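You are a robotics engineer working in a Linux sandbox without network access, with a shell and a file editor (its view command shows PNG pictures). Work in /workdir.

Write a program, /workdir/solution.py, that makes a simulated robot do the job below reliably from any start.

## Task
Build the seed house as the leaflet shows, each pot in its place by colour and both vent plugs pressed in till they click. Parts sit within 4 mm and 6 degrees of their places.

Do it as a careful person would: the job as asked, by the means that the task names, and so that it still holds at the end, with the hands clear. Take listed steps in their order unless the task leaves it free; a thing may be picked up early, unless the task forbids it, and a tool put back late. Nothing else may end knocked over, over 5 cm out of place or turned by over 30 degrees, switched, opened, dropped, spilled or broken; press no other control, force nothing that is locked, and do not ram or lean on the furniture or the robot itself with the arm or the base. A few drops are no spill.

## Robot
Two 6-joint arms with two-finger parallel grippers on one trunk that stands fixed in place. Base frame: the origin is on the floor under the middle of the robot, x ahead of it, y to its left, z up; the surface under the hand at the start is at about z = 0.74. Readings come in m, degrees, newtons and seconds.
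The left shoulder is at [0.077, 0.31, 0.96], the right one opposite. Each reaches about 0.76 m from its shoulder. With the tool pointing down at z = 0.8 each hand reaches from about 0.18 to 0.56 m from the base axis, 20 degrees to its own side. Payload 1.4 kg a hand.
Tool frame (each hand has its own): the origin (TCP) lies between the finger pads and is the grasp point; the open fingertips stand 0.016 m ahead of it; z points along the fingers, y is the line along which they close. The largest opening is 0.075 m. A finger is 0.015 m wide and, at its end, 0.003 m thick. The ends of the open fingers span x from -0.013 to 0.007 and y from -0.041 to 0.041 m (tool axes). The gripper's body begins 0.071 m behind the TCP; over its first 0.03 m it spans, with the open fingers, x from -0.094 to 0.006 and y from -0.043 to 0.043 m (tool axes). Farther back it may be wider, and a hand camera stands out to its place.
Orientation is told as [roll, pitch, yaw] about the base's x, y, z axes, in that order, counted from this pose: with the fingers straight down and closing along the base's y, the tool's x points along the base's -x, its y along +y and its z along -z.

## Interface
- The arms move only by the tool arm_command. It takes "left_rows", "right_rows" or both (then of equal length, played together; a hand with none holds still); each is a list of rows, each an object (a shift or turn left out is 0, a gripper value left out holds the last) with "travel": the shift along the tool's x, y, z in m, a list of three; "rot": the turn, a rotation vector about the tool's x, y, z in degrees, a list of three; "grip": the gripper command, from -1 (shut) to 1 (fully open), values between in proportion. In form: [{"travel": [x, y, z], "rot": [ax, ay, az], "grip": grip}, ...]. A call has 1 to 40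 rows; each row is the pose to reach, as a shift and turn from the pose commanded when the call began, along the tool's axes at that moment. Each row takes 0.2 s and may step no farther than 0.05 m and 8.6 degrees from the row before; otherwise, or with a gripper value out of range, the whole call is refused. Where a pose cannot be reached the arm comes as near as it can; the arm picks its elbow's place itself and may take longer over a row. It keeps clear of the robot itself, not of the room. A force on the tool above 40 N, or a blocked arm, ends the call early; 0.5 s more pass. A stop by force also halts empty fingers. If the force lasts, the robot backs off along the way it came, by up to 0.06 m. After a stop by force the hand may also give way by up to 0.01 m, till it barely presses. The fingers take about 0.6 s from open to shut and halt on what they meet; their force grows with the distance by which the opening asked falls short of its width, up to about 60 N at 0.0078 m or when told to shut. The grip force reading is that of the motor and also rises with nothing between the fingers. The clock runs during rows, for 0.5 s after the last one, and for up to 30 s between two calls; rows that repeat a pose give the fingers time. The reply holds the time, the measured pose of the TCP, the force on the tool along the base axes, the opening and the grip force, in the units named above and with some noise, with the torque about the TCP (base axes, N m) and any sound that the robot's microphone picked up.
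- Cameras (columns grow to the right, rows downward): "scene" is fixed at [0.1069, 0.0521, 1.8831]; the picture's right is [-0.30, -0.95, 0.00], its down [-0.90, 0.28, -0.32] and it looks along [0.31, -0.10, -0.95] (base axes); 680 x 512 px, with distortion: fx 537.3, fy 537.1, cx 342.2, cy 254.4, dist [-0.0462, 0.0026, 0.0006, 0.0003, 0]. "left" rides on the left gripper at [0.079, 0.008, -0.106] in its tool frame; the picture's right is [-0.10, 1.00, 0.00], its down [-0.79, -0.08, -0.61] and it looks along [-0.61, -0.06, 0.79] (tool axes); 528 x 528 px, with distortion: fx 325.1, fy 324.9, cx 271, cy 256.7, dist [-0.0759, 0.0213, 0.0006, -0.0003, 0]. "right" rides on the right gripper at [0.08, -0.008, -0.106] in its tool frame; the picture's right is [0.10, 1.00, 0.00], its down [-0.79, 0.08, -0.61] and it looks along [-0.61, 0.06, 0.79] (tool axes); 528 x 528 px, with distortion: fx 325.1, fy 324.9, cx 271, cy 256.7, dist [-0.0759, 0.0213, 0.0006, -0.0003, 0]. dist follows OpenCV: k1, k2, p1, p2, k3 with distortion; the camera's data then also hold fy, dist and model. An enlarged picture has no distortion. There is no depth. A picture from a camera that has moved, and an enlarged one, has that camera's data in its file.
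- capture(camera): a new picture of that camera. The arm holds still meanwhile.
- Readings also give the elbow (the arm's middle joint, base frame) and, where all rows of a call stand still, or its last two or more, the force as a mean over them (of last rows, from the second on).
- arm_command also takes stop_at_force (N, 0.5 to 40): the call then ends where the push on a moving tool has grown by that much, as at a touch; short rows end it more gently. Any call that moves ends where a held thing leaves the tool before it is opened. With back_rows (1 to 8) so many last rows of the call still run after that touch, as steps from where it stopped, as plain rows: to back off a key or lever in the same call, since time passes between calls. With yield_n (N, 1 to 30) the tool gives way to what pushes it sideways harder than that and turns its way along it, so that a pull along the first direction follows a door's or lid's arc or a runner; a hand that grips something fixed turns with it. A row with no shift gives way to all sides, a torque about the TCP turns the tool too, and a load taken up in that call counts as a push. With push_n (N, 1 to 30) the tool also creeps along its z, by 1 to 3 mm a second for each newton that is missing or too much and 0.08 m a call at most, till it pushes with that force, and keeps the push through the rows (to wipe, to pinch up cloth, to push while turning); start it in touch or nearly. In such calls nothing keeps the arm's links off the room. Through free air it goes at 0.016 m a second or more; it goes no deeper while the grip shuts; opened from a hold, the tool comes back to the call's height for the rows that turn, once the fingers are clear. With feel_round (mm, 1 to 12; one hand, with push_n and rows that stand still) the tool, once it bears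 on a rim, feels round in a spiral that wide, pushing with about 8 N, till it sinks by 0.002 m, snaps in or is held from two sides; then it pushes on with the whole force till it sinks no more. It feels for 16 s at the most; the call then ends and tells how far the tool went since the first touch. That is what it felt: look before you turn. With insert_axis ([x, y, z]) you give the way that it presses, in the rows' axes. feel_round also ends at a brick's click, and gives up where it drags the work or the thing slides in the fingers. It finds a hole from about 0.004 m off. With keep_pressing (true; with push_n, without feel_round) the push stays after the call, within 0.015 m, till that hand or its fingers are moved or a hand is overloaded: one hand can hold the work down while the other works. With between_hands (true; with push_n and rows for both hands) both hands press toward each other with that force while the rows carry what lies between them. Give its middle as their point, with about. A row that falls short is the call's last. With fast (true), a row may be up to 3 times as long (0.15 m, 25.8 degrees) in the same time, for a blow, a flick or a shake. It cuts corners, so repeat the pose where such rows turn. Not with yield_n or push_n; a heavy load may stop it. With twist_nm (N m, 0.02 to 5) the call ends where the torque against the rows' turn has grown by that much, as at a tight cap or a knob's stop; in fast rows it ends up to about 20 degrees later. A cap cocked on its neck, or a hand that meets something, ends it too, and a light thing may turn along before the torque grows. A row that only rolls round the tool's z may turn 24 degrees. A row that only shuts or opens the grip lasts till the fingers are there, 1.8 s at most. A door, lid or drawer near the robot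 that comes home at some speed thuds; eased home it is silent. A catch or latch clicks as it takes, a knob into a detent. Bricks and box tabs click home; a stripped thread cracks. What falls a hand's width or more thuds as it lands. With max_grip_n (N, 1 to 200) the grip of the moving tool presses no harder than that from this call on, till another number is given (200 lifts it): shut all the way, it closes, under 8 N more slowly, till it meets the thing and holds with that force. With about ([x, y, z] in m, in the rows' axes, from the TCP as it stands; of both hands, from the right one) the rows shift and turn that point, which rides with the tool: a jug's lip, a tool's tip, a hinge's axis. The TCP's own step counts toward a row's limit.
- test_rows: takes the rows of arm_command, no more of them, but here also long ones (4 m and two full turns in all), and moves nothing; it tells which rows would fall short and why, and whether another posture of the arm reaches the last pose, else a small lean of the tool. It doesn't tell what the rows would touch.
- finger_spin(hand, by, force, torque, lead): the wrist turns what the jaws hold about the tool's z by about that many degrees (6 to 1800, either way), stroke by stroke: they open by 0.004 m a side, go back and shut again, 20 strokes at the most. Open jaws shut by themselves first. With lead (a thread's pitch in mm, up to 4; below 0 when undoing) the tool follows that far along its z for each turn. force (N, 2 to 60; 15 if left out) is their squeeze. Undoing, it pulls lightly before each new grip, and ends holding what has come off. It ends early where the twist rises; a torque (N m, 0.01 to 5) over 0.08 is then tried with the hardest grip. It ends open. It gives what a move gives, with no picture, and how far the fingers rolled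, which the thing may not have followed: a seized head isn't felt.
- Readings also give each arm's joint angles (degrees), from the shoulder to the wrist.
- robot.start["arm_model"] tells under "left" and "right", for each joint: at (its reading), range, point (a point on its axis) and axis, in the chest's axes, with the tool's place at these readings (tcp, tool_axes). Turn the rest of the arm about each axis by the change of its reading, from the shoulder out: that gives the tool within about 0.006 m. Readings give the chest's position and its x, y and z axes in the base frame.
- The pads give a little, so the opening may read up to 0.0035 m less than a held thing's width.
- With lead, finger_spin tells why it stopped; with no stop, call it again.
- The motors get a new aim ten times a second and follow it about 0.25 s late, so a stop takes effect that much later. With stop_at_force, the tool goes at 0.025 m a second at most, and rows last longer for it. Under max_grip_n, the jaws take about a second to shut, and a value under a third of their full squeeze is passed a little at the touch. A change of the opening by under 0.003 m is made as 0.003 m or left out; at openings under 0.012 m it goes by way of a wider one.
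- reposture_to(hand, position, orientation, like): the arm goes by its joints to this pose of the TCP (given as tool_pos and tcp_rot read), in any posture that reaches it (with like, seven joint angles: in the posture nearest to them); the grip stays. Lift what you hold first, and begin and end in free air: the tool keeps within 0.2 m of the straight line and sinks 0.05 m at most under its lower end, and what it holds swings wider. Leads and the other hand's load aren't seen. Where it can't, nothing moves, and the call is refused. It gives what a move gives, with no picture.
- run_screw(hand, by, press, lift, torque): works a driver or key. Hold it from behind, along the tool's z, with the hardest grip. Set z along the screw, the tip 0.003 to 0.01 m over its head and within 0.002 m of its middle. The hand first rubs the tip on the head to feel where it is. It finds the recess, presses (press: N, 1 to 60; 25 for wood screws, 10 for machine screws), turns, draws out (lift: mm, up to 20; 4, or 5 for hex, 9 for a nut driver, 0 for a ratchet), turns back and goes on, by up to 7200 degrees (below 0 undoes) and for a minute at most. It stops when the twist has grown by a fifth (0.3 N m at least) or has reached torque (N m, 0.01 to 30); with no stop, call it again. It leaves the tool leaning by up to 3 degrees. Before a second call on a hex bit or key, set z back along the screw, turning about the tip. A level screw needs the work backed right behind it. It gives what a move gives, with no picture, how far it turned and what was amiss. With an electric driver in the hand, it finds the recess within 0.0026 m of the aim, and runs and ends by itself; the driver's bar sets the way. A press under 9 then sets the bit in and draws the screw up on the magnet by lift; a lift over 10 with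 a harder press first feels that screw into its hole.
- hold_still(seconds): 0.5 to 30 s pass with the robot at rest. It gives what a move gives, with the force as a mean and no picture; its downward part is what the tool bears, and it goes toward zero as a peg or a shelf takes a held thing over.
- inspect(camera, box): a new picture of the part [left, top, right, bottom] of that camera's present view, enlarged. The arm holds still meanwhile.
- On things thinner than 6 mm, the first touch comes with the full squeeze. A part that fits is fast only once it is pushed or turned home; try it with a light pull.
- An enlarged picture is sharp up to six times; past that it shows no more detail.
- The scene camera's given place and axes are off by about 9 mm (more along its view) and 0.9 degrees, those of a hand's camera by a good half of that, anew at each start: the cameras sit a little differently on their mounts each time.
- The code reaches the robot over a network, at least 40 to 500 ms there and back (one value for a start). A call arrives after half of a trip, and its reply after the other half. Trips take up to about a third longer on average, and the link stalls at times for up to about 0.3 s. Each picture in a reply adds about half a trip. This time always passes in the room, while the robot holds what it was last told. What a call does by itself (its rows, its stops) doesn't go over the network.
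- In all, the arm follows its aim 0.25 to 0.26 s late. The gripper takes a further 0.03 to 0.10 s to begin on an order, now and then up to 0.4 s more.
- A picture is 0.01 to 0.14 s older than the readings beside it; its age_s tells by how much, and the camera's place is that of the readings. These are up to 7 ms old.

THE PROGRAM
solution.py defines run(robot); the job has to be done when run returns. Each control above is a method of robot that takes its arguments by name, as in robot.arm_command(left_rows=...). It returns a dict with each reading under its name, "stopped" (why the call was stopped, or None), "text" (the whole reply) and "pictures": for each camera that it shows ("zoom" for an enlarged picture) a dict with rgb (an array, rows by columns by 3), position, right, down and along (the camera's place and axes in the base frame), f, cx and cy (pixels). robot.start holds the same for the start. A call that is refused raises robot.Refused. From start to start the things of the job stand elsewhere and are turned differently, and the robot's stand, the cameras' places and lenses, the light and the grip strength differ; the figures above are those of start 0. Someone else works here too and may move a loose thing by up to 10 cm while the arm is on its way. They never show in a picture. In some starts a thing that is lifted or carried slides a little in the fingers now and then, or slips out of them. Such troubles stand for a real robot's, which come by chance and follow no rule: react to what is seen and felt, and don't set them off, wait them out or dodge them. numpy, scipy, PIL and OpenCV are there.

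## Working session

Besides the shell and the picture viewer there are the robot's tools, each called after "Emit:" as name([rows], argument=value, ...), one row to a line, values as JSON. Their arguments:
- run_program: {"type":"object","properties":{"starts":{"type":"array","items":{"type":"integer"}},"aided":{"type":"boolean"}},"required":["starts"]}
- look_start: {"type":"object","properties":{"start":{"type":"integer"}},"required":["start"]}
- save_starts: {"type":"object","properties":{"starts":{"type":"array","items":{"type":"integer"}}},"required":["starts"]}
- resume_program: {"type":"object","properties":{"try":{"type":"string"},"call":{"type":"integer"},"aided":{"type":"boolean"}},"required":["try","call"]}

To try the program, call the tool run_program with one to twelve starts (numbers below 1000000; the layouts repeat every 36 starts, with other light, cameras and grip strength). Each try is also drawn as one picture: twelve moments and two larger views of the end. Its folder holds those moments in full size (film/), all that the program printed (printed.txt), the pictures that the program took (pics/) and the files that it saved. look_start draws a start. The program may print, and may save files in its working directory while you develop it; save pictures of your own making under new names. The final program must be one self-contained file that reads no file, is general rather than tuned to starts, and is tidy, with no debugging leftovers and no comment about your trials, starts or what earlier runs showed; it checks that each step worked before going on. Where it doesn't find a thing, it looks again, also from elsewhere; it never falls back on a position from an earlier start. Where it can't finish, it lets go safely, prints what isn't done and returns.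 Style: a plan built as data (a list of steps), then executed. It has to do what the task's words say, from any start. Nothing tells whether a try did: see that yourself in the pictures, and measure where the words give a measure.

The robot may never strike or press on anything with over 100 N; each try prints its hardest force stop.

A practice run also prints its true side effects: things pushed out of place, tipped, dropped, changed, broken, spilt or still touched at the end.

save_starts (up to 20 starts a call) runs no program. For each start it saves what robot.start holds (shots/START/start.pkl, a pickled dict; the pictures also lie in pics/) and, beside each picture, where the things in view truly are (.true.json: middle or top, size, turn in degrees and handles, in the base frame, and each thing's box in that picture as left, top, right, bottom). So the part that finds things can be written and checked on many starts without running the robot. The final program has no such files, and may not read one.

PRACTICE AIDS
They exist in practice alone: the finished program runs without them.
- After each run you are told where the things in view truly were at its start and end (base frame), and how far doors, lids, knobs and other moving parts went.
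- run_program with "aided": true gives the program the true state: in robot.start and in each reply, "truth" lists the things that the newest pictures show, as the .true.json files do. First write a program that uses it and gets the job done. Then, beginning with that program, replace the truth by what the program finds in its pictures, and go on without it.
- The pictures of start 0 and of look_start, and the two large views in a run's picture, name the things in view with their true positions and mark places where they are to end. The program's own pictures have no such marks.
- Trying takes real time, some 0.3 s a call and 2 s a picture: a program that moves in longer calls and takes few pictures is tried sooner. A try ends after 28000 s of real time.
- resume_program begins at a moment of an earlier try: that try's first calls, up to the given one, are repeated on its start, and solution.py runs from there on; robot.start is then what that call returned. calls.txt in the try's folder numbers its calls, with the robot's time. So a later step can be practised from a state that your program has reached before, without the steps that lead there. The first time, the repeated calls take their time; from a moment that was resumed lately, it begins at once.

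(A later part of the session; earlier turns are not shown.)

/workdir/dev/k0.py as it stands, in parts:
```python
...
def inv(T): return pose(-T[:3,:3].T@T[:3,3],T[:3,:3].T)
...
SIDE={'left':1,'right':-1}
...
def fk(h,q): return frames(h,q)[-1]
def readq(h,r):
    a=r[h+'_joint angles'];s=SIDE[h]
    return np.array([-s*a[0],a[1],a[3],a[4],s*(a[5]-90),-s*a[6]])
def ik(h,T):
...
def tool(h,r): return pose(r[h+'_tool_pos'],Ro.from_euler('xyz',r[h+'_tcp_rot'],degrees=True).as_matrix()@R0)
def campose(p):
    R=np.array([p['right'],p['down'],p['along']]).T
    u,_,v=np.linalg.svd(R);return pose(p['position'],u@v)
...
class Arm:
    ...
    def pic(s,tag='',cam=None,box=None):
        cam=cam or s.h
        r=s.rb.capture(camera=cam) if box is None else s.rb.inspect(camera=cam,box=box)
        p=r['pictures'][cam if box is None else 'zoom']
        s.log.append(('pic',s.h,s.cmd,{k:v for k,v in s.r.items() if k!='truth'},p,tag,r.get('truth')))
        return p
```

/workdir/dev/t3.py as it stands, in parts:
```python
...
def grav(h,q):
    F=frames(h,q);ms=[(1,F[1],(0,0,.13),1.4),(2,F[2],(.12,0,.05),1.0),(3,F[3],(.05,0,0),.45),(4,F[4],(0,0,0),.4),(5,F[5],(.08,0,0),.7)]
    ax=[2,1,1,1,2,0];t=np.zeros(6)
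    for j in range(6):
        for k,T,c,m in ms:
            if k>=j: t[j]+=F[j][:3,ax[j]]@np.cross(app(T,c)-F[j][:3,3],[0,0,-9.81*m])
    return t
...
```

View /workdir/start0/pics/000_scene.png

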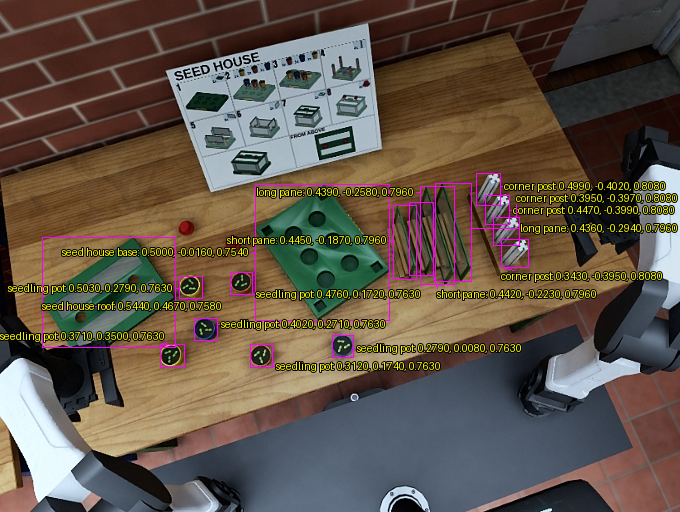

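```bash
cd /workdir; cat dev/e1.py dev/e3.py | head -70; cat > dev/t6.py <<'E'
from k0 import *
import glob
for s in range(0,36,5):
    d=pickle.load(open(f'shots/{s}/start.pkl','rb'))
    o=[]
    for h in SIDE:
        T=tool(h,d);e=inv(T)@fk(h,readq(h,d));M=inv(T)@campose(d['pictures'][h])
        o+=[(e[:3,3]*1000).round(1),(M[:3,3]*1000).round(1),round(d['pictures'][h]['f'],1)]
    print(s,d['chest position'],*o)
print(d.keys()); print({k:v for k,v in d['pictures']['left'].items() if k!='rgb'})
exec(open('dev/t3.py').read().split('for mode')[0].split('\n',2)[2])
for f in sorted(glob.glob('runs/005*/log.pkl')):
    L=pickle.load(open(f,'rb'))
    for h in SIDE:
        mv=[e for e in L if e[0] in('move','sync') and e[1]==h]
        if len(mv)<6: continue
        Qc=np.array([ik(h,e[2]) for e in mv]);Qr=np.array([ik(h,tool(h,e[3])) for e in mv])
        dq=np.diff(Qc,axis=0);E=(Qr-Qc)[1:];G=np.array([grav(h,q) for q in Qc[1:]])
        print(f,h,len(mv))
        for j in range(6):
            k=abs(dq[:,j])>2.5
            A=np.c_[np.sign(dq[k,j]),np.ones(k.sum()),G[k,j]-G[k,j].mean()]
            x=np.linalg.lstsq(A,E[k,j],rcond=None)[0]
            print('  J',j+1,k.sum(),x.round(2),'G',G[k,j].mean().round(1),G[k,j].std().round(1),'res',(A@x-E[k,j]).std().round(2))
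E
python3 dev/t6.py
```

```text
def run(robot):
    log=[];t0=time.time()
    A={h:Arm(robot,h,log) for h in SIDE}
    B=[t for t in robot.start['truth'] if t['name']=='seed house base'][0];b=np.array(B['centre'])
    rng=np.random.default_rng(1)
    mount={h:inv(tool(h,robot.start))@campose(robot.start['pictures'][h]) for h in SIDE}
    park={h:down((.27,.45*SIDE[h],.96),20*SIDE[h]) for h in SIDE}
    try:
      for h in SIDE: A[h].sync(park[h])
      for h in SIDE:
        a=A[h];n=0
        while n<14:
            p=np.array([rng.uniform(.25,.55),rng.uniform(-.2,.2)+b[1],rng.uniform(.9,1.0)])
            az=np.degrees(np.arctan2(p[1]-.3*SIDE[h],p[0]-.06))
            T=down(p,az+rng.uniform(-100,100),rng.uniform(-25,25),rng.uniform(-20,20))
            if not okq(ik(h,T),6): continue
            c=app(inv(T@mount[h]),b);uv=proj(robot.start['pictures'][h],c)
            if not(c[2]>0 and 200<uv[0]<340 and 110<uv[1]<190): continue
            if (T@mount[h])[0,3]<.2: continue
            a.joint(T);a.pic('view');n+=1
            D=inv(T)@tool(h,a.r)
            print(h,ik(h,T).round(0),'dq',(readq(h,a.r)-ik(h,T)).round(1),'dp',((tool(h,a.r)-T)[:3,3]*1000).round(1),a.r[h+'_force'])
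        T=down((.36,.08*SIDE[h],.93),-35*SIDE[h]);a.joint(T);a.pic('view')
        if h=='right':
          for ax in range(3):
            for d in [1,1,1,1,2,2,-1,-1,-1,-1,-2,-2,-2,-2,2,2]:
                e=np.zeros(3);e[ax]=d/1000
                a.line(pose(e)@a.cmd)
                print(ax,((a.cmd-T)[:3,3]*1000).round(1),((tool(h,a.r)-T)[:3,3]*1000).round(1),(readq(h,a.r)-ik(h,a.cmd)).round(1),a.r[h+'_force'])
            a.pic('view')
        for g in (0,-.5,-1): a.line(a.cmd,grip=g);a.pic('grip')
        a.line(a.cmd,grip=1)
        a.joint(park[h])
    finally:
        pickle.dump(log,open('log.pkl','wb'));print('real',time.time()-t0)
def run(robot):
    log=[];h='right';a=Arm(robot,h,log);rng=np.random.default_rng(2)
    mode={-90:'A',-83:'B',-1:'C'}[int([t for t in robot.start['truth'] if t['name']=='seed house base'][0]['yaw'])]
    A=Arm(robot,'left',log);A.sync(down((.27,.45,.96),20))
    T0=down((.34,0,.93),20);a.sync(T0);tip=(0,0,.11)
    b=np.array([.28,.85,.65,.6,.45,.5]);out=[]
    def err(T): 
        t=tool(h,a.r);return (app(t,tip)-app(T,tip))*1000
    for k in range(12):
        T=pose(rng.uniform(-.02,.02,3)*(1 if k%3==0 else .1))@T0@pose(R=rot(rng.normal(0,.05 if k%3==0 else .005,3)));T0=T
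        qs=ik(h,T);es=[]
        for it in range(5):
            q=ik(h,tool(h,a.r));qc=ik(h,a.cmd);e=qs-q
            if mode in 'AC':
                lead=(qc-q)*np.sign(e);g=.85 if mode=='A' else 1.
                n=np.where(abs(e)<.05,qc,qs+np.sign(e)*np.maximum(lead,g*b if it<1 else (g-.15)*b))
                if it==0 and k%3==0: a.line(fk(h,n))
                a.rows([fk(h,n)]*(2 if mode=='A' else 4))
            else:
                c=qs if it==0 else qc+e*.8
                if it==0: a.line(fk(h,c))
                amp=[1.6,-1.4,1.2,-1.05,.9,-.75,.6,-.4,0]
                a.rows([fk(h,c+b*x) for x in amp for _ in (0,1)])
            es.append(np.linalg.norm(err(T)[:2]).round(1).item());last=err(T)
        a.r=robot.hold_still(seconds=1);log.append(('hold',h,a.cmd,a.r))
        print(es,last.round(1),err(T).round(1),(qs-ik(h,tool(h,a.r))).round(2))
    pickle.dump(log,open('log.pkl','wb'))
0 [0.0001, 0.0, 0.9601] [ 0.4 -0.4  0.2] [  79.1    8.  -106.3] 325.1 [-0.  -0.1 -0. ] [  79.4   -7.9 -107. ] 325.1
5 [-0.0, 0.0, 0.9601] [ 0.  -0.2 -0.5] [  79.6    7.8 -106.5] 325.1 [-0.1 -0.1 -0.2] [  80.    -7.8 -106.8] 325.1
10 [0.0, -0.0001, 0.9601] [-0.1  0.1 -0.1] [  79.4    8.2 -106.3] 325.1 [-0.1 -0.3 -0.1] [  79.6   -7.7 -106.9] 325.1
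15 [-0.0001, -0.0001, 0.9599] [-0.1 -0.  -0.2] [  80.     8.1 -106.3] 325.1 [-0.2 -0.2 -0.1] [  79.8   -7.7 -107.1] 325.1
20 [0.0002, 0.0001, 0.96] [-0.2 -0.2  0. ] [  79.9    8.1 -106.4] 325.1 [ 0.1 -0.2 -0. ] [  79.8   -7.5 -106.9] 325.1
25 [-0.0, -0.0001, 0.9599] [-0.2 -0.2 -0.2] [  79.9    8.2 -106.2] 325.1 [ 0.1  0.3 -0.3] [  79.8   -7.6 -107. ] 325.1
30 [-0.0003, 0.0, 0.9601] [0.1 0.1 0.1] [  79.5    7.4 -106.2] 325.1 [-0.1 -0.4 -0.2] [  79.4   -8.  -106.7] 325.1
35 [0.0001, -0.0001, 0.96] [-0.1  0.2 -0.3] [  79.2    7.3 -106. ] 325.1 [-0.3 -0.   0.3] [  79.2   -8.  -106.8] 325.1
dict_keys(['stopped', 'text', 'time_s', 'left_tool_pos', 'left_tcp_rot', 'left_force', 'left_wrist_torque', 'left_grip_width', 'left_grip_force', 'left_joint angles', 'left_elbow', 'right_tool_pos', 'right_tcp_rot', 'right_force', 'right_wrist_torque', 'right_grip_width', 'right_grip_force', 'right_joint angles', 'right_elbow', 'chest position', 'chest axes', 'pictures', 'arm_model'])
{'position': array([0.1949, 0.4498, 1.07  ]), 'right': array([0.0884, 0.996 , 0.0137]), 'down': array([ 0.7911, -0.0785,  0.6066]), 'along': array([ 0.6052, -0.0428, -0.7949]), 'f': 325.1, 'cx': 271.0, 'cy': 256.7, 'fy': 324.9, 'dist': array([-0.0759,  0.0213,  0.0006, -0.0003,  0.    ]), 'model': 'radial', 'age_s': 0.042}
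runs/005_start12/log.pkl left 21
  J 1 15 [-0.19 -0.01  0.  ] G 0.0 0.0 res 0.13
  J 2 12 [-0.88  0.18  0.  ] G 9.0 1.2 res 0.14
  J 3 15 [-0.62 -0.04 -0.41] G 5.1 0.1 res 0.17
  J 4 14 [-0.58  0.05  0.22] G 0.1 0.2 res 0.23
  J 5 14 [-0.44  0.04 -0.16] G -0.0 0.1 res 0.12
  J 6 15 [-0.49  0.01 -0.  ] G 0.0 0.0 res 0.19
runs/005_start12/log.pkl right 69
  J 1 15 [-0.26  0.08  0.  ] G 0.0 0.0 res 0.12
  J 2 16 [-0.97  0.06  0.11] G 8.0 1.8 res 0.25
  J 3 16 [-0.53 -0.    0.31] G 5.2 0.2 res 0.32
  J 4 11 [-0.59 -0.03 -0.73] G 0.2 0.2 res 0.15
  J 5 13 [-0.37  0.    0.34] G 0.0 0.2 res 0.1
  J 6 16 [-0.42  0.11  0.  ] G -0.0 0.0 res 0.13
runs/005_start29/log.pkl left 21
  J 1 16 [-0.2  -0.02  0.  ] G 0.0 0.0 res 0.11
  J 2 13 [-0.87  0.16  0.07] G 8.9 1.1 res 0.17
  J 3 15 [-0.73  0.01  0.61] G 5.2 0.2 res 0.26
  J 4 14 [-0.47 -0.15  0.08] G 0.2 0.2 res 0.25
  J 5 15 [-0.56  0.03 -0.01] G -0.0 0.1 res 0.12
  J 6 15 [-0.3  -0.08 -0.  ] G 0.0 0.0 res 0.15
runs/005_start29/log.pkl right 69
  J 1 16 [-0.17  0.02  0.  ] G 0.0 0.0 res 0.11
  J 2 15 [-1.    0.07  0.12] G 8.8 1.4 res 0.23
  J 3 15 [-0.66  0.2   0.48] G 5.2 0.1 res 0.42
  J 4 11 [-0.61 -0.13 -1.02] G 0.1 0.1 res 0.28
  J 5 14 [-0.5   0.04  0.73] G 0.0 0.1 res 0.09
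  J 6 16 [-0.43 -0.05 -0.  ] G -0.0 0.0 res 0.14
runs/005_start4/log.pkl left 21
  J 1 16 [-0.3  -0.04  0.  ] G 0.0 0.0 res 0.11
  J 2 11 [-0.86  0.09  0.03] G 8.6 1.3 res 0.16
  J 3 15 [-0.45  0.04 -0.75] G 5.2 0.2 res 0.25
  J 4 16 [-0.5  -0.    1.05] G 0.2 0.2 res 0.2
  J 5 15 [-0.55 -0.01  0.64] G -0.0 0.1 res 0.11
  J 6 15 [-0.46 -0.    0.  ] G -0.0 0.0 res 0.18
runs/005_start4/log.pkl right 69
  J 1 14 [-0.26  0.06  0.  ] G 0.0 0.0 res 0.14
  J 2 16 [-0.98 -0.07  0.01] G 9.4 1.6 res 0.25
  J 3 16 [-0.73  0.39 -0.18] G 5.3 0.2 res 0.44
  J 4 12 [-0.49 -0.22  0.44] G 0.2 0.2 res 0.23
  J 5 14 [-0.47 -0.06  0.37] G 0.0 0.1 res 0.14
  J 6 16 [-0.47  0.04  0.  ] G -0.0 0.0 res 0.18
```

```bash
cd /workdir; mkdir -p src; cat > src/a_geometry.py <<'E'
"""Build the seed house with a two-armed robot whose joints are soft and badly zeroed."""
import itertools
from dataclasses import dataclass

import cv2
import numpy as np
from scipy.optimize import least_squares
from scipy.spatial.transform import Rotation

TABLE = 0.74


class Trouble(Exception):
    """A step did not come off."""


# ---------------------------------------------------------------- geometry (m, degrees)

def shift(x=0.0, y=0.0, z=0.0):
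    """Translation as a 4x4 pose; like all helpers here it also takes arrays."""
    x, y, z = np.broadcast_arrays(x, y, z)
    pose = np.tile(np.eye(4), x.shape + (1, 1))
    pose[..., 0, 3], pose[..., 1, 3], pose[..., 2, 3] = x, y, z
    return pose


def turn(axis, degrees):
    """Rotation about the axis 'x', 'y' or 'z' as a 4x4 pose."""
    angle = np.radians(degrees)
    i, j = {'x': (1, 2), 'y': (2, 0), 'z': (0, 1)}[axis]
    pose = np.tile(np.eye(4), np.shape(angle) + (1, 1))
    pose[..., i, i] = pose[..., j, j] = np.cos(angle)
    pose[..., j, i] = np.sin(angle)
    pose[..., i, j] = -np.sin(angle)
    return pose


def inverse(pose):
    result = np.array(pose)
    result[..., :3, :3] = np.swapaxes(pose[..., :3, :3], -1, -2)
    result[..., :3, 3:] = -result[..., :3, :3] @ pose[..., :3, 3:]
    return result


def apply(pose, points):
    return np.asarray(points) @ np.swapaxes(pose[..., :3, :3], -1, -2) + (
        pose[..., None, :3, 3] if np.ndim(points) > 1 else pose[..., :3, 3])


def twist(vector):
    """Pose from a shift and a rotation vector in radians."""
    vector = np.asarray(vector, float)
    pose = shift(vector[..., 0], vector[..., 1], vector[..., 2])
    rotation = Rotation.from_rotvec(vector[..., 3:].reshape(-1, 3)).as_matrix()
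    pose[..., :3, :3] = rotation.reshape(vector.shape[:-1] + (3, 3))
    return pose


def untwist(pose):
    rotation = Rotation.from_matrix(pose[..., :3, :3].reshape(-1, 3, 3)).as_rotvec()
    return np.concatenate([pose[..., :3, 3], rotation.reshape(pose.shape[:-2] + (3,))], -1)


def adjoint(pose):
    """Carries a small twist from the frame of the pose to the frame it is given in."""
    rotation, place = pose[:3, :3], pose[:3, 3]
    return np.block([[rotation, np.cross(place, rotation.T).T], [np.zeros((3, 3)), rotation]])


def norm(vectors):
    return np.linalg.norm(vectors, axis=-1)


def unit(vectors):
    return vectors / np.maximum(norm(vectors)[..., None], 1e-12)


def heading(pose):
    return np.degrees(np.arctan2(pose[..., 1, 0], pose[..., 0, 0]))


def tilt(pose):
    return np.degrees(np.arccos(np.clip(pose[..., 2, 2], -1, 1)))


def standing(x, y, yaw=0.0, z=TABLE):
    return shift(x, y, z) @ turn('z', yaw)


def spread(across, height, lean, yaw):
    """Covariance of a pose in its own frame, from deviations in m and degrees."""
    return np.diag(np.square([across, across, height, *np.radians([lean, lean, yaw])]))


E
cat > src/b_kinematics.py <<'E'
# ---------------------------------------------------------------- the arms' build

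SIDE = {'left': 1, 'right': -1}
DOWN = turn('y', 180)
UPPER_ARM, FOREARM, ELBOW_RISE, WRIST, HAND, HAND_DROP = 0.264, 0.245, 0.06, 0.074, 0.1663, 0.044
JOINT_LOW = np.array([-110, -85, 3, -88, -88, -118])
JOINT_HIGH = np.array([110, 118, 166, 88, 88, 118])
FRICTION_LAG = np.array([0.23, 0.92, 0.62, 0.54, 0.48, 0.44])
OPENING = 0.075


def shoulder(side):
    return np.array([0.06, 0.3 * SIDE[side], 0.96])


def link_frames(side, q):
    """Frames after each joint (swing, shoulder, elbow, pitch, yaw, roll), then the tool's."""
    steps = [shift(*shoulder(side)) @ turn('z', q[..., 0]),
             shift(0.02) @ turn('y', q[..., 1]),
             shift(z=UPPER_ARM) @ turn('y', q[..., 2] - 90),
             shift(FOREARM, 0, ELBOW_RISE) @ turn('y', q[..., 3]),
             shift(WRIST) @ turn('z', q[..., 4]),
             turn('x', q[..., 5]),
             shift(HAND, 0, -HAND_DROP) @ turn('y', 90)]
    return list(itertools.accumulate(steps, np.matmul))


def forward(side, q):
    return link_frames(side, q)[-1]


def backward(side, tool):
    """Joint angles for a tool pose; out of reach, the elbow's angle runs past its limit."""
    x, y, z = (tool[..., :3, i] for i in range(3))
    wrist = tool[..., :3, 3] - HAND * z - HAND_DROP * x - shoulder(side)
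    swing = np.arctan2(wrist[..., 1], wrist[..., 0])
    cos, sin = np.cos(swing), np.sin(swing)
    pitch = np.arctan2(-z[..., 2], z[..., 0] * cos + z[..., 1] * sin)
    out = np.hypot(wrist[..., 0], wrist[..., 1]) - 0.02 - WRIST * np.cos(pitch)
    up = wrist[..., 2] + WRIST * np.sin(pitch)
    far, lower = np.hypot(out, up), np.hypot(FOREARM, ELBOW_RISE)
    bend = np.clip((UPPER_ARM ** 2 + far ** 2 - lower ** 2) / (2 * UPPER_ARM * far), -1, 1)
    rise = np.arctan2(up, out) + np.arccos(bend)
    fore = np.arctan2(ELBOW_RISE, FOREARM) - np.arctan2(up - UPPER_ARM * np.sin(rise),
                                                        out - UPPER_ARM * np.cos(rise))
    top = np.stack([np.sin(pitch) * cos, np.sin(pitch) * sin, np.cos(pitch)], -1)
    beyond = 10 * np.maximum(far - UPPER_ARM - lower, 0)
    return np.degrees(np.stack([
        swing, np.pi / 2 - rise, fore + rise - beyond, pitch - fore,
        np.arcsin(np.clip(z[..., 1] * cos - z[..., 0] * sin, -1, 1)),
        np.arctan2((y * top).sum(-1), -(x * top).sum(-1))], -1))


def joint_room(q):
    """Degrees left to the nearest joint limit."""
    return np.minimum(q - JOINT_LOW, JOINT_HIGH - q).min(-1)


def gravity_load(q):
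    """Rough torques of the arm's own weight on shoulder and elbow."""
    fore = np.radians(q[..., 1] + q[..., 2] - 90)
    elbow = 4.9 * np.cos(fore) + 1.4 * np.sin(fore) + 1.3 * np.cos(fore + np.radians(q[..., 3]))
    return np.stack([elbow + 8.4 * np.sin(np.radians(q[..., 1])), elbow], -1)


E
cat > dev/t7.py <<'E'
exec(open('src/a_geometry.py').read()+open('src/b_kinematics.py').read())
import k0
np.set_printoptions(precision=3,suppress=True,linewidth=160)
exec(open('dev/t3.py').read().split('for mode')[0].split('\n',2)[2].replace('frames','k0.frames').replace('app','k0.app'))
rng=np.random.default_rng(0)
q=rng.uniform([-60,-20,20,-60,-60,-100],[60,70,150,80,60,100],(5,6))
print(abs(backward('left',forward('left',q))-q).max(), abs(forward('right',q[0])-k0.fk('right',q[0])).max())
print(gravity_load(q),[grav('left',x)[1:3] for x in q])
for e in (170,166.2,160,100,20,14,10,0):
    F=link_frames('left',np.array([0,0,e,0,0,0.]));print(e,norm(F[3][:3,3]-F[1][:3,3]))
import pickle
d=pickle.load(open('shots/0/start.pkl','rb'));print(d['arm_model']['left'])
E
python3 dev/t7.py
```

```text
6.608047442568932e-13 0.0
[[1.219 0.592]
 [9.809 3.801]
 [3.746 6.198]
 [4.798 2.196]
 [3.649 1.541]] [array([1.144, 0.518]), array([9.735, 3.735]), array([3.856, 6.305]), array([4.791, 2.192]), array([3.45 , 1.345])]
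170 0.10689922047811724
166.2 0.12349821653359593
160 0.1503248506258765
100 0.3769039418106856
20 0.5154753491345849
14 0.5162388408514612
10 0.5159621160493738
0 0.5125241457726649
{'at': [-29.34, 6.17, 0.0, 101.96, 72.27, 90.17, -29.23], 'range': [[-148.0, 173.0], [-88.0, 118.0], [0.0, 0.0], [2.0, 175.0], [-88.0, 88.0], [2.0, 178.0], [-118.0, 118.0]], 'point': [[0.06, 0.3, -0.0409], [0.0774, 0.3098, 0.0], [0.0774, 0.3098, 0.0], [0.1022, 0.3237, 0.2625], [0.3214, 0.4469, 0.2433], [0.3554, 0.466, 0.169], [0.3207, 0.4466, 0.134]], 'axis': [[0.0, 0.0, -1.0], [-0.4899, 0.8718, 0.0], [0.0, 0.0, 0.0], [-0.4899, 0.8718, 0.0], [-0.4899, 0.8718, 0.0], [0.8717, 0.4899, -0.0069], [0.0075, 0.0007, 1.0]], 'slides': [False, False, False, False, False, False, False], 'tcp': [0.2757, 0.4465, 0.0033], 'tool_axes': [[-1.0, -0.0019, 0.0075], [-0.0019, 1.0, -0.0007], [-0.0075, -0.0007, -1.0]]}
```

```bash
cd /workdir; sed -i 's/JOINT_LOW = np.array(\[-110, -85, 3, /JOINT_LOW = np.array([-110, -85, 20, /; s/\[110, 118, 166, /[110, 118, 170, /' src/b_kinematics.py; ls runs/004_start0/pics runs/006*/pics; cat dev/e2.py; cat dev/montage.py dev/plot.py
```

```text
runs/004_start0/pics:
000_left.json
000_left.png
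000_right.json
000_right.png
000_scene.json
000_scene.png
001_zoom.json
001_zoom.png
002_zoom.json
002_zoom.png
003_zoom.json
003_zoom.png
004_zoom.json
004_zoom.png
005_zoom.json
005_zoom.png
006_zoom.json
006_zoom.png
009_right.json
009_right.png

runs/006_start5/pics:
000_left.json
000_left.png
000_right.json
000_right.png
000_scene.json
000_scene.png
001_zoom.json
001_zoom.png
002_zoom.json
002_zoom.png
003_zoom.json
003_zoom.png
004_zoom.json
004_zoom.png
007_zoom.json
007_zoom.png
008_zoom.json
008_zoom.png
009_zoom.json
009_zoom.png
010_zoom.json
010_zoom.png
011_zoom.json
011_zoom.png

runs/006_start7/pics:
000_left.json
000_left.png
000_right.json
000_right.png
000_scene.json
000_scene.png
001_zoom.json
001_zoom.png
002_zoom.json
002_zoom.png
003_zoom.json
003_zoom.png
004_zoom.json
004_zoom.png
008_zoom.json
008_zoom.png
009_zoom.json
009_zoom.png
010_zoom.json
010_zoom.png
011_zoom.json
011_zoom.png
012_zoom.json
012_zoom.png
def run(robot):
    log=[];A={h:Arm(robot,h,log) for h in SIDE};p=robot.start['pictures']['scene']
    def zoom(P,tag,half=57):
        u,v=proj(p,app(inv(campose(p)),P));u=float(np.clip(u,half,679-half));v=float(np.clip(v,half*.75,511-half*.75))
        A['left'].pic(tag,'scene',[u-half,v-half*.75,u+half,v+half*.75])
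    for h in SIDE:
        zoom(np.array(robot.start[h+'_tool_pos'])+[.02,0,.05],'grip'+h,90)
        A[h].pic('tips',h,[150,180,400,330])
    for h in SIDE: A[h].sync(down((.2,.55*SIDE[h],.97),40*SIDE[h]))
    T=robot.start['truth'];g=lambda n:[np.array(t['centre']) for t in T if t['name']==n]
    zoom(g('seed house base')[0],'base',90);zoom(g('seed house roof')[0],'roof',75)
    zoom(np.mean(g('corner post'),0),'post',75);zoom(np.mean(g('long pane')+g('short pane'),0),'pane',90)
    zoom(g('seedling pot')[1]+[.05,.04,0],'pot',57)
    pickle.dump(log,open('log.pkl','wb'))
import pickle,numpy as np,cv2
for g in range(4):
    ims=[]
    for s in range(g*9,g*9+9):
        d=pickle.load(open(f'shots/{s}/start.pkl','rb'))
        im=d['pictures']['scene']['rgb'].copy()
        cv2.putText(im,str(s),(10,40),0,1.3,(255,255,0),3)
        ims.append(im)
    m=np.vstack([np.hstack(ims[i*3:i*3+3]) for i in range(3)])
    cv2.imwrite(f'pics/m{g}.png',m[...,::-1])
import numpy as np,cv2
def panel(series,w=480,h=190,lines=True,title=''):
    im=np.full((h,w,3),255,'u1');X=np.concatenate([s[0] for s in series]);Y=np.concatenate([s[1] for s in series])
    x0,x1,y0,y1=X.min(),X.max()+1e-9,Y.min(),Y.max()+1e-9
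    f=lambda x,y:(int(45+(x-x0)/(x1-x0)*(w-55)),int(h-14-(y-y0)/(y1-y0)*(h-24)))
    for y in np.linspace(y0,y1,5): cv2.line(im,f(x0,y),f(x1,y),(220,220,220));cv2.putText(im,'%.2f'%y,(0,f(x0,y)[1]+4),0,.38,(0,0,0))
    for x in np.linspace(x0,x1,5): cv2.line(im,f(x,y0),f(x,y1),(220,220,220));cv2.putText(im,'%.2f'%x,(f(x,y0)[0]-20,h-2),0,.38,(0,0,0))
    for (xs,ys),c in zip(series,[(200,0,0),(0,0,220),(0,150,0),(0,150,200),(150,0,150),(0,0,0)]):
        P=[f(x,y) for x,y in zip(xs,ys)]
        for p in P: cv2.circle(im,p,2,c,-1)
        if lines: cv2.polylines(im,[np.array(P)],False,c,1,cv2.LINE_AA)
    cv2.putText(im,title,(50,12),0,.45,(0,0,0));return im
```

```bash
cd /workdir; python3 - <<'E'
import cv2,numpy as np
f=['runs/006_start7/pics/001_zoom.png','runs/006_start7/pics/003_zoom.png','runs/006_start5/pics/001_zoom.png','runs/006_start5/pics/003_zoom.png','runs/004_start0/pics/002_zoom.png','runs/004_start0/pics/003_zoom.png']
I=[cv2.resize(cv2.imread(x),(560,420)) for x in f]
cv2.imwrite('pics/a.png',np.vstack([np.hstack(I[:3]),np.hstack(I[3:])]))
E
```

```text
(no output)
```

View /workdir/pics/a.png

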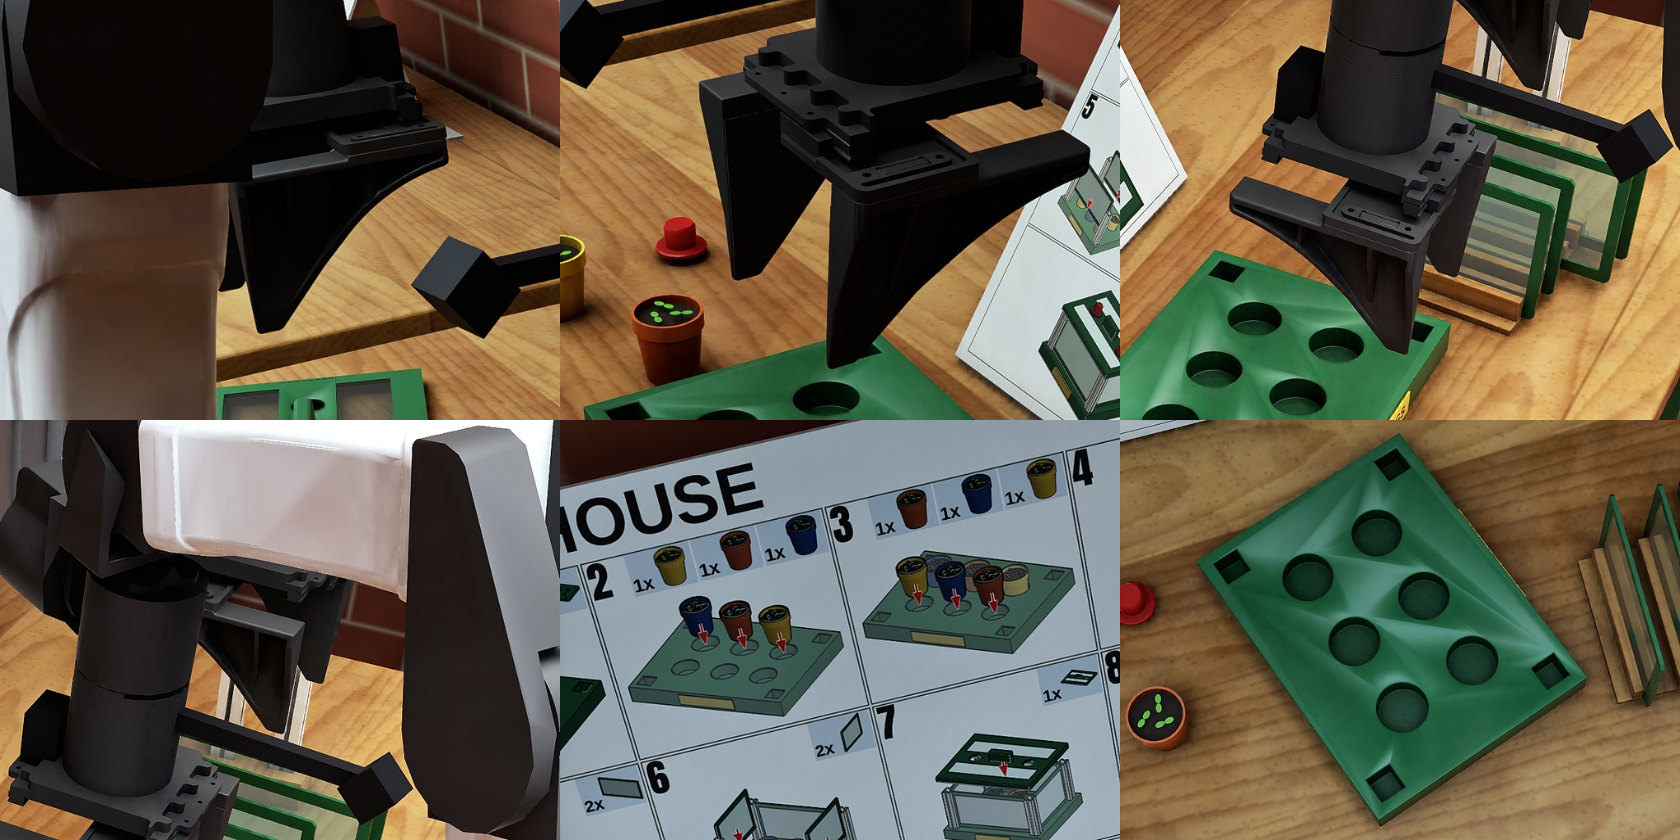

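```bash
cd /workdir; cat > src/c_shapes.py <<'E'
# ---------------------------------------------------------------- shapes of the parts

FACES = 12


def box(size, x=0.0, y=0.0, z=0.0):
    """Planes of a box whose underside is centred on x, y, z."""
    normals = np.vstack([np.eye(3), -np.eye(3)] * 2)
    middle = np.array([x, y, z + size[2] / 2])
    return np.c_[normals, normals @ middle + np.abs(normals) @ size / 2]


def cone(low_radius, high_radius, low, high):
    """Planes of a many-sided solid that just fits into a cut cone."""
    angles = np.arange(FACES - 2) * 2 * np.pi / (FACES - 2)
    slope = (low_radius - high_radius) / (high - low)
    sides = np.c_[np.cos(angles), np.sin(angles), np.full((FACES - 2, 2), [
        slope, low_radius * np.cos(np.pi / (FACES - 2)) + slope * low])]
    return np.vstack([sides / np.hypot(1, slope), [0, 0, 1, high], [0, 0, -1, -low]])


def stroke(start, end, step):
    """Points and directions along a straight edge, clear of its ends."""
    start, end = np.array(start, float), np.array(end, float)
    length = norm(end - start)
    trim = min(0.001, length / 4)
    count = int((length - 2 * trim) / step) + 1
    along = trim + (length - 2 * trim) * (np.arange(count) + 0.5) / count
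    way = (end - start) / length
    return np.c_[start + np.outer(along, way), np.tile(way, (count, 1))]


def outline(corners, step):
    return np.vstack([stroke(a, b, step) for a, b in zip(corners, corners[1:] + corners[:1])])


def rectangle(length, width, x=0.0, y=0.0, z=0.0):
    return [(x + i * length / 2, y + j * width / 2, z)
            for i, j in ((-1, -1), (1, -1), (1, 1), (-1, 1))]


def box_edges(size, step, x=0.0, y=0.0, z=0.0):
    low, high = rectangle(*size[:2], x, y, z), rectangle(*size[:2], x, y, z + size[2])
    return np.vstack([outline(low, step), outline(high, step)]
                     + [stroke(a, b, step) for a, b in zip(low, high)])


def circle(radius, x=0.0, y=0.0, z=0.0, count=28):
    angles = np.arange(count) * 2 * np.pi / count
    cos, sin = np.cos(angles), np.sin(angles)
    return np.c_[x + radius * cos, y + radius * sin, z + 0 * cos, -sin, cos, 0 * cos]


@dataclass
class Shape:
    """A kind of part, in a frame at the middle of its underside."""
    size: tuple        # of the box around it
    edges: np.ndarray  # rows of a point and a direction
    solids: list       # convex pieces that hide what is behind them
    cones: tuple = ()  # round pieces, whose outlines depend on the eye

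    def seen_edges(self, eye):
        edges = [self.edges]
        for low_radius, high_radius, low, high in self.cones:
            radius = low_radius + (high_radius - low_radius) * (eye[2] - low) / (high - low)
            cos = radius / max(norm(eye[:2]), 1e-6)
            for side in (-1, 1) if abs(cos) < 0.95 else ():
                angle = np.arctan2(eye[1], eye[0]) + side * np.arccos(cos)
                out = np.array([np.cos(angle), np.sin(angle)])
                edges.append(stroke([*low_radius * out, low], [*high_radius * out, high], 0.003))
        return np.vstack(edges)


def round_shape(cones, circles):
    width = 2 * max(max(piece[:2]) for piece in cones)
    return Shape((width, width, cones[-1][3]), np.vstack([circle(r, z=z) for r, z in circles]),
                 [cone(*piece) for piece in cones], cones)


BASE_SIZE = (0.250, 0.190, 0.028)
POT_HOLES = [(x, y) for y in (0.032, -0.032) for x in (-0.064, 0.0, 0.064)]
SOCKETS = [(x, y) for y in (0.075, -0.075) for x in (-0.105, 0.105)]


def base_shape():
    top = BASE_SIZE[2]
    edges = [box_edges(BASE_SIZE, 0.007)]
    edges += [circle(0.0196, x, y, top, 20) for x, y in POT_HOLES]
    edges += [outline(rectangle(0.0212, 0.0212, x, y, top), 0.004) for x, y in SOCKETS]
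    return Shape(BASE_SIZE, np.vstack(edges), [box(BASE_SIZE)])


E
cat > src/d_vision.py <<'E'
# ---------------------------------------------------------------- pictures and edge fitting

class Picture:
    """A picture together with its lens and its camera's pose in the room."""

    def __init__(self, data):
        self.rgb = np.ascontiguousarray(data['rgb'], np.uint8)
        self.size = np.array(self.rgb.shape[1::-1])
        self.focal = np.array([data['f'], data.get('fy', data['f'])])
        self.middle = np.array([data['cx'], data['cy']])
        self.lens = np.array(data.get('dist', np.zeros(5)), float)
        self.pose = shift(*data['position'])
        axes = np.array([data['right'], data['down'], data['along']]).T
        self.pose[:3, :3] = Rotation.from_matrix(axes).as_matrix()
        self.doubt = np.zeros((6, 6))
        self.blinds = np.zeros((0, FACES, 4))
        image = self.rgb.astype(np.float32)
        light = image.mean(2, keepdims=True)
        self.tones = np.dstack([0.8 * (image - light), light]) / np.sqrt(light + 12)
        self.maps = {}

    def project(self, points):
        """Pixels of points in the room; what the lens cannot see lands far outside."""
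        local = apply(inverse(self.pose), points)
        flat = local[..., :2] / np.maximum(local[..., 2:], 1e-6)
        square = (flat ** 2).sum(-1, keepdims=True)
        k1, k2, p1, p2, _ = self.lens
        skew = np.array([p2, p1])
        bent = flat * (1 + k1 * square + k2 * square ** 2 + 2 * (flat @ skew)[..., None])
        return np.where(square < 2.5, (bent + square * skew) * self.focal + self.middle, -1e4)

    def rays(self, pixels):
        matrix = np.diag([*self.focal, 1])
        matrix[:2, 2] = self.middle
        flat = cv2.undistortPoints(np.array(pixels, float).reshape(-1, 1, 2), matrix, self.lens)
        return np.c_[flat[:, 0], np.ones(len(flat))] @ self.pose[:3, :3].T

    def covers(self, pixels, margin=3):
        return ((pixels > margin) & (pixels < self.size - 1 - margin)).all(-1)

    def edge_map(self, blur):
        """Strength of the edges near each pixel, for eight directions."""
        if blur not in self.maps:
            smooth = cv2.GaussianBlur(self.tones, (0, 0), max(0.7, blur / 2.5))
            right, down = (cv2.Sobel(smooth, -1, i, 1 - i) * max(1, blur / 2.5) for i in (1, 0))
            rr, rd, dd = (right * right).sum(2), (right * down).sum(2), (down * down).sum(2)
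            strength = np.sqrt(rr + dd)
            strength = strength ** 2 / (strength ** 2 + 6)
            angle = np.arctan2(2 * rd, rr - dd)
            layers = [strength * np.exp(3 * np.cos(angle - np.float32(k * np.pi / 4)) - 3)
                      for k in range(8)]
            layers = np.array([cv2.GaussianBlur(layer, (0, 0), blur * 0.8) for layer in layers])
            self.maps[blur] = layers - 0.7 * layers.mean(0)
        return self.maps[blur]


def sample(image, pixels, method=cv2.INTER_LINEAR):
    pixels = pixels.astype(np.float32)
    return cv2.remap(image, pixels[..., 0], pixels[..., 1], method,
                     borderMode=cv2.BORDER_REPLICATE)


def placed(solids, pose, grown=0.0):
    solids = np.array(solids)
    normals = solids[..., :3] @ pose[:3, :3].T
    return np.dstack([normals, solids[..., 3] + normals @ pose[:3, 3] + grown])


def hidden(eye, points, solids):
    """Which of the points the solids hide from the eye."""
    result = np.zeros(len(points), bool)
    for solid in solids:
        room = solid[:, 3] - solid[:, :3] @ eye
        rate = (points - eye) @ solid[:, :3].T
        cross = room / np.where(np.abs(rate) < 1e-12, 1e-12, rate)
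        enter = np.where(rate < -1e-12, cross, 0).max(1)
        leave = np.where(rate >= -1e-12, cross, 1).min(1)
        result |= (np.maximum(enter, 0) < np.minimum(leave, 1))
    return result


def visible_edges(picture, shape, pose, blinds, margin=3):
    eye = picture.pose[:3, 3]
    edges = shape.seen_edges(apply(inverse(pose), eye))
    edges = edges[picture.covers(picture.project(apply(pose, edges[:, :3])), margin)]
    solids = [*placed(shape.solids, pose, -0.0001), *picture.blinds, *blinds]
    return edges[~hidden(eye, apply(pose, edges[:, :3]), solids)]


def edge_motion(picture, pose, edges):
    """Pixels of edge points, their normals, and how a twist moves them along those."""
    pixels = picture.project(apply(pose, edges[:, :3]))
    along = unit(picture.project(apply(pose, edges[:, :3] + 1e-5 * edges[:, 3:])) - pixels)
    normals = along[:, ::-1] * [-1, 1]
    moved = picture.project(apply(pose @ twist(1e-6 * np.eye(6)), edges[:, :3]))
    return pixels, normals, 1e6 * ((moved - pixels) * normals).sum(-1).T


def edge_offsets(picture, pixels, normals, reach):
    """How far along its normal each pixel lies from the likeliest edge, and how clear that is."""
    steps = np.arange(-reach - 2, reach + 2.01, 0.5)
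    lines = pixels[:, None] + steps[:, None] * normals[:, None]
    beside = normals[:, None, ::-1] * [-1, 1]
    profile = sum(sample(picture.tones, lines + k * beside, cv2.INTER_CUBIC) for k in (-1, 0, 1))
    change = norm(profile[:, 3:] - profile[:, :-3]) / 3
    steps = (steps[3:] + steps[:-3])[1:-1] / 2
    before, here, after = change[:, :-2], change[:, 1:-1], change[:, 2:]
    clear = np.where((here >= before) & (here > after), here ** 2 / (here ** 2 + 0.3 ** 2), 0)
    rows, peak = np.arange(len(pixels)), np.argmax(clear * np.exp(-(steps / reach) ** 2), 1)
    before, here, after = before[rows, peak], here[rows, peak], after[rows, peak]
    between = (before - after) / np.minimum(before - 2 * here + after, -1e-6) / 4
    return steps[peak] + np.clip(between, -0.25, 0.25), clear[rows, peak]


@dataclass
class Fit:
    pose: np.ndarray
    information: np.ndarray  # what the edges alone tell about a twist of the pose
    agreement: float         # share of the visible edge points that lie on an edge
    points: int


def search_pose(picture, shape, pose, doubt, blinds, random):
    """Anneals a swarm of poses drawn from the doubt onto the picture's edges."""
    edges = visible_edges(picture, shape, pose, blinds, margin=-20)
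    if len(edges) < 12:
        return pose
    edges = edges[random.permutation(len(edges))[:160]]
    _, normals, motion = edge_motion(picture, pose, edges)
    layers = np.round(np.arctan2(normals[:, 1], normals[:, 0]) * 8 / np.pi).astype(int) % 8
    root = np.linalg.cholesky(doubt + 1e-12 * np.eye(6))
    sizes, axes = np.linalg.eigh(root.T @ motion.T @ motion @ root / len(edges))
    root, sizes = root @ axes, np.sqrt(np.maximum(sizes, 1e-6))
    swarm = random.normal(size=(2500 if sizes[-1] > 5 else 600, 6))
    for blur in [blur for blur in (8, 5, 3, 2, 1.3, 1) if blur < max(sizes[-1] / 1.5, 1.5)]:
        for _ in range(2):
            pixels = picture.project(apply(pose @ twist(swarm @ root.T), edges[:, :3]))
            column, row = np.clip(np.round(pixels), 0, picture.size - 1).astype(int).T
            strength = picture.edge_map(blur)[layers[:, None], row, column].T
            score = (strength * picture.covers(pixels)).mean(1)
            score = score / score.max() - 0.008 * (swarm ** 2).sum(1)
            best = swarm[np.argsort(-score)[:40]]
            jitter = random.normal(size=(12, 40, 6)) * np.minimum(0.45 * blur / sizes, 0.4)
            swarm = np.vstack([best, *(best + jitter)])
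    return pose @ twist(root @ swarm[0])


def fit_pose(pictures, shape, guess, doubt, blinds=()):
    """Fits a shape to pictures taken from one place, starting from a doubtful guess."""
    pose = search_pose(pictures[0], shape, guess, doubt, blinds, np.random.default_rng(0))
    prior = np.linalg.inv(doubt + 1e-12 * np.eye(6))
    for reach in (3, 3, 2, 2, 1.5, 1.5):
        if reach > 1.5:
            seen = [visible_edges(picture, shape, pose, blinds) for picture in pictures]
        if sum(map(len, seen)) < 12:
            return Fit(guess, np.zeros((6, 6)), 0.0, 0)
        rows = []
        for picture, edges in zip(pictures, seen):
            if len(edges):
                pixels, normals, motion = edge_motion(picture, pose, edges)
                zoom = (picture.focal[0] / pictures[0].focal[0]) ** 0.6
                offsets, clear = edge_offsets(picture, pixels, normals, round(2 * reach * zoom) / 2)
                rows.append(np.c_[motion / zoom, offsets / zoom, clear])
        rows = np.vstack(rows)
        motion, offsets, clear = rows[:, :6], rows[:, 6], rows[:, 7]
        away, step = untwist(inverse(guess) @ pose), np.zeros(6)
        for _ in range(4):
            weights = clear / (1 + ((offsets - motion @ step) / (0.25 * reach)) ** 2) ** 2
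            information = motion.T * weights @ motion / 0.7 ** 2
            pull = motion.T @ (weights * offsets) / 0.7 ** 2 - prior @ away
            step = np.linalg.solve(information + prior, pull)
        pose = pose @ twist(step)
    good = (np.abs(offsets - motion @ step) < 0.7) & (clear > 0.4)
    return Fit(pose, information, good.mean(), len(good))


E
cat > dev/lib.py <<'E'
import glob,pickle,time,json,sys,os
for _f in sorted(glob.glob('/workdir/src/[a-y]_*.py')): exec(compile(open(_f).read(),_f,'exec'))
np.set_printoptions(precision=3,suppress=True,linewidth=170)
def draw(pic,items,s=2,im=None):
    if im is None: im=cv2.resize(pic.rgb,None,fx=s,fy=s,interpolation=cv2.INTER_CUBIC)
    for shape,pose,col in items:
        e=visible_edges(pic,shape,pose,())
        if len(e)==0: continue
        for u,v in pic.project(apply(pose,e[:,:3])): cv2.circle(im,(int(((u+.5)*s-.5)*16),int(((v+.5)*s-.5)*16)),14,col,-1,cv2.LINE_AA,4)
    return im
def save(ims,name='a',cols=3,size=None):
    if size: ims=[cv2.resize(i,size,interpolation=cv2.INTER_AREA) for i in ims]
    h=max(i.shape[0] for i in ims);w=max(i.shape[1] for i in ims)
    ims=[np.pad(i,((0,h-i.shape[0]),(0,w-i.shape[1]),(0,0))) for i in ims];cols=min(cols,len(ims))
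    while len(ims)%cols: ims.append(ims[0]*0)
    cv2.imwrite(f'/workdir/pics/{name}.png',np.vstack([np.hstack(ims[i:i+cols]) for i in range(0,len(ims),cols)])[...,::-1])
E
cat > dev/t8.py <<'E'
from lib import *
S=base_shape();ims=[]
for f in sorted(glob.glob('runs/005*/log.pkl')):
    L=pickle.load(open(f,'rb'));o=[]
    for e in L:
        if e[0]=='pic' and e[5]=='view':
            B=[t for t in e[6] if t['name']=='seed house base']
            if not B: continue
            p=Picture(e[4]);G=standing(*B[0]['centre'][:2],B[0]['yaw'])
            A=adjoint(inverse(G)@p.pose);D=A@spread(.012,.012,3.5,3.5)@A.T
            t=time.time();r=fit_pose([p],S,G,D);o.append((round(r.agreement,2).item(),r.points))
            if r.agreement<.6: ims.append(draw(p,[(S,G,(255,0,0)),(S,r.pose,(255,0,255))],1))
    print(o,time.time()-t)
if ims: save(ims[:9])
E
python3 dev/t8.py
```

```text
[(0.93, 365), (0.75, 358), (0.71, 293), (0.7, 317), (0.78, 326), (0.69, 308), (0.71, 280), (0.61, 361), (0.73, 370), (0.84, 280), (0.95, 274), (0.7, 332), (0.84, 266), (0.88, 321), (0.74, 351), (0.87, 365), (0.8, 355), (0.81, 350), (0.8, 264), (0.89, 283), (0.97, 367), (0.94, 282), (0.83, 318), (0.83, 361), (0.87, 317), (0.76, 262), (0.71, 361), (0.74, 351), (0.86, 328), (0.79, 350), (0.78, 351), (0.79, 351), (0.8, 349)] 0.31440210342407227
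[(0.9, 326), (0.81, 290), (0.83, 391), (0.77, 300), (0.82, 329), (0.79, 341), (0.78, 354), (0.74, 301), (0.79, 331), (0.69, 370), (0.78, 361), (0.82, 263), (0.86, 274), (0.9, 284), (0.75, 359), (0.98, 299), (0.86, 340), (0.94, 345), (0.99, 260), (0.96, 255), (0.98, 332), (0.89, 385), (0.95, 313), (0.97, 309), (0.95, 310), (0.85, 370), (0.84, 370), (0.97, 279), (0.97, 339), (0.87, 370), (0.91, 370), (0.89, 370), (0.9, 366)] 0.3159167766571045
[(0.93, 326), (0.88, 334), (0.93, 362), (0.93, 313), (0.92, 348), (0.95, 314), (0.93, 362), (0.87, 282), (0.91, 345), (0.83, 361), (0.91, 304), (0.96, 370), (0.95, 270), (0.84, 401), (0.98, 349), (0.58, 278), (0.59, 309), (0.55, 370), (0.49, 370), (0.63, 261), (0.58, 315), (0.58, 389), (0.53, 275), (0.63, 318), (0.59, 297), (0.57, 321), (0.58, 295), (0.55, 349), (0.48, 352), (0.54, 401), (0.54, 401), (0.55, 401), (0.55, 401)] 0.30257439613342285
```

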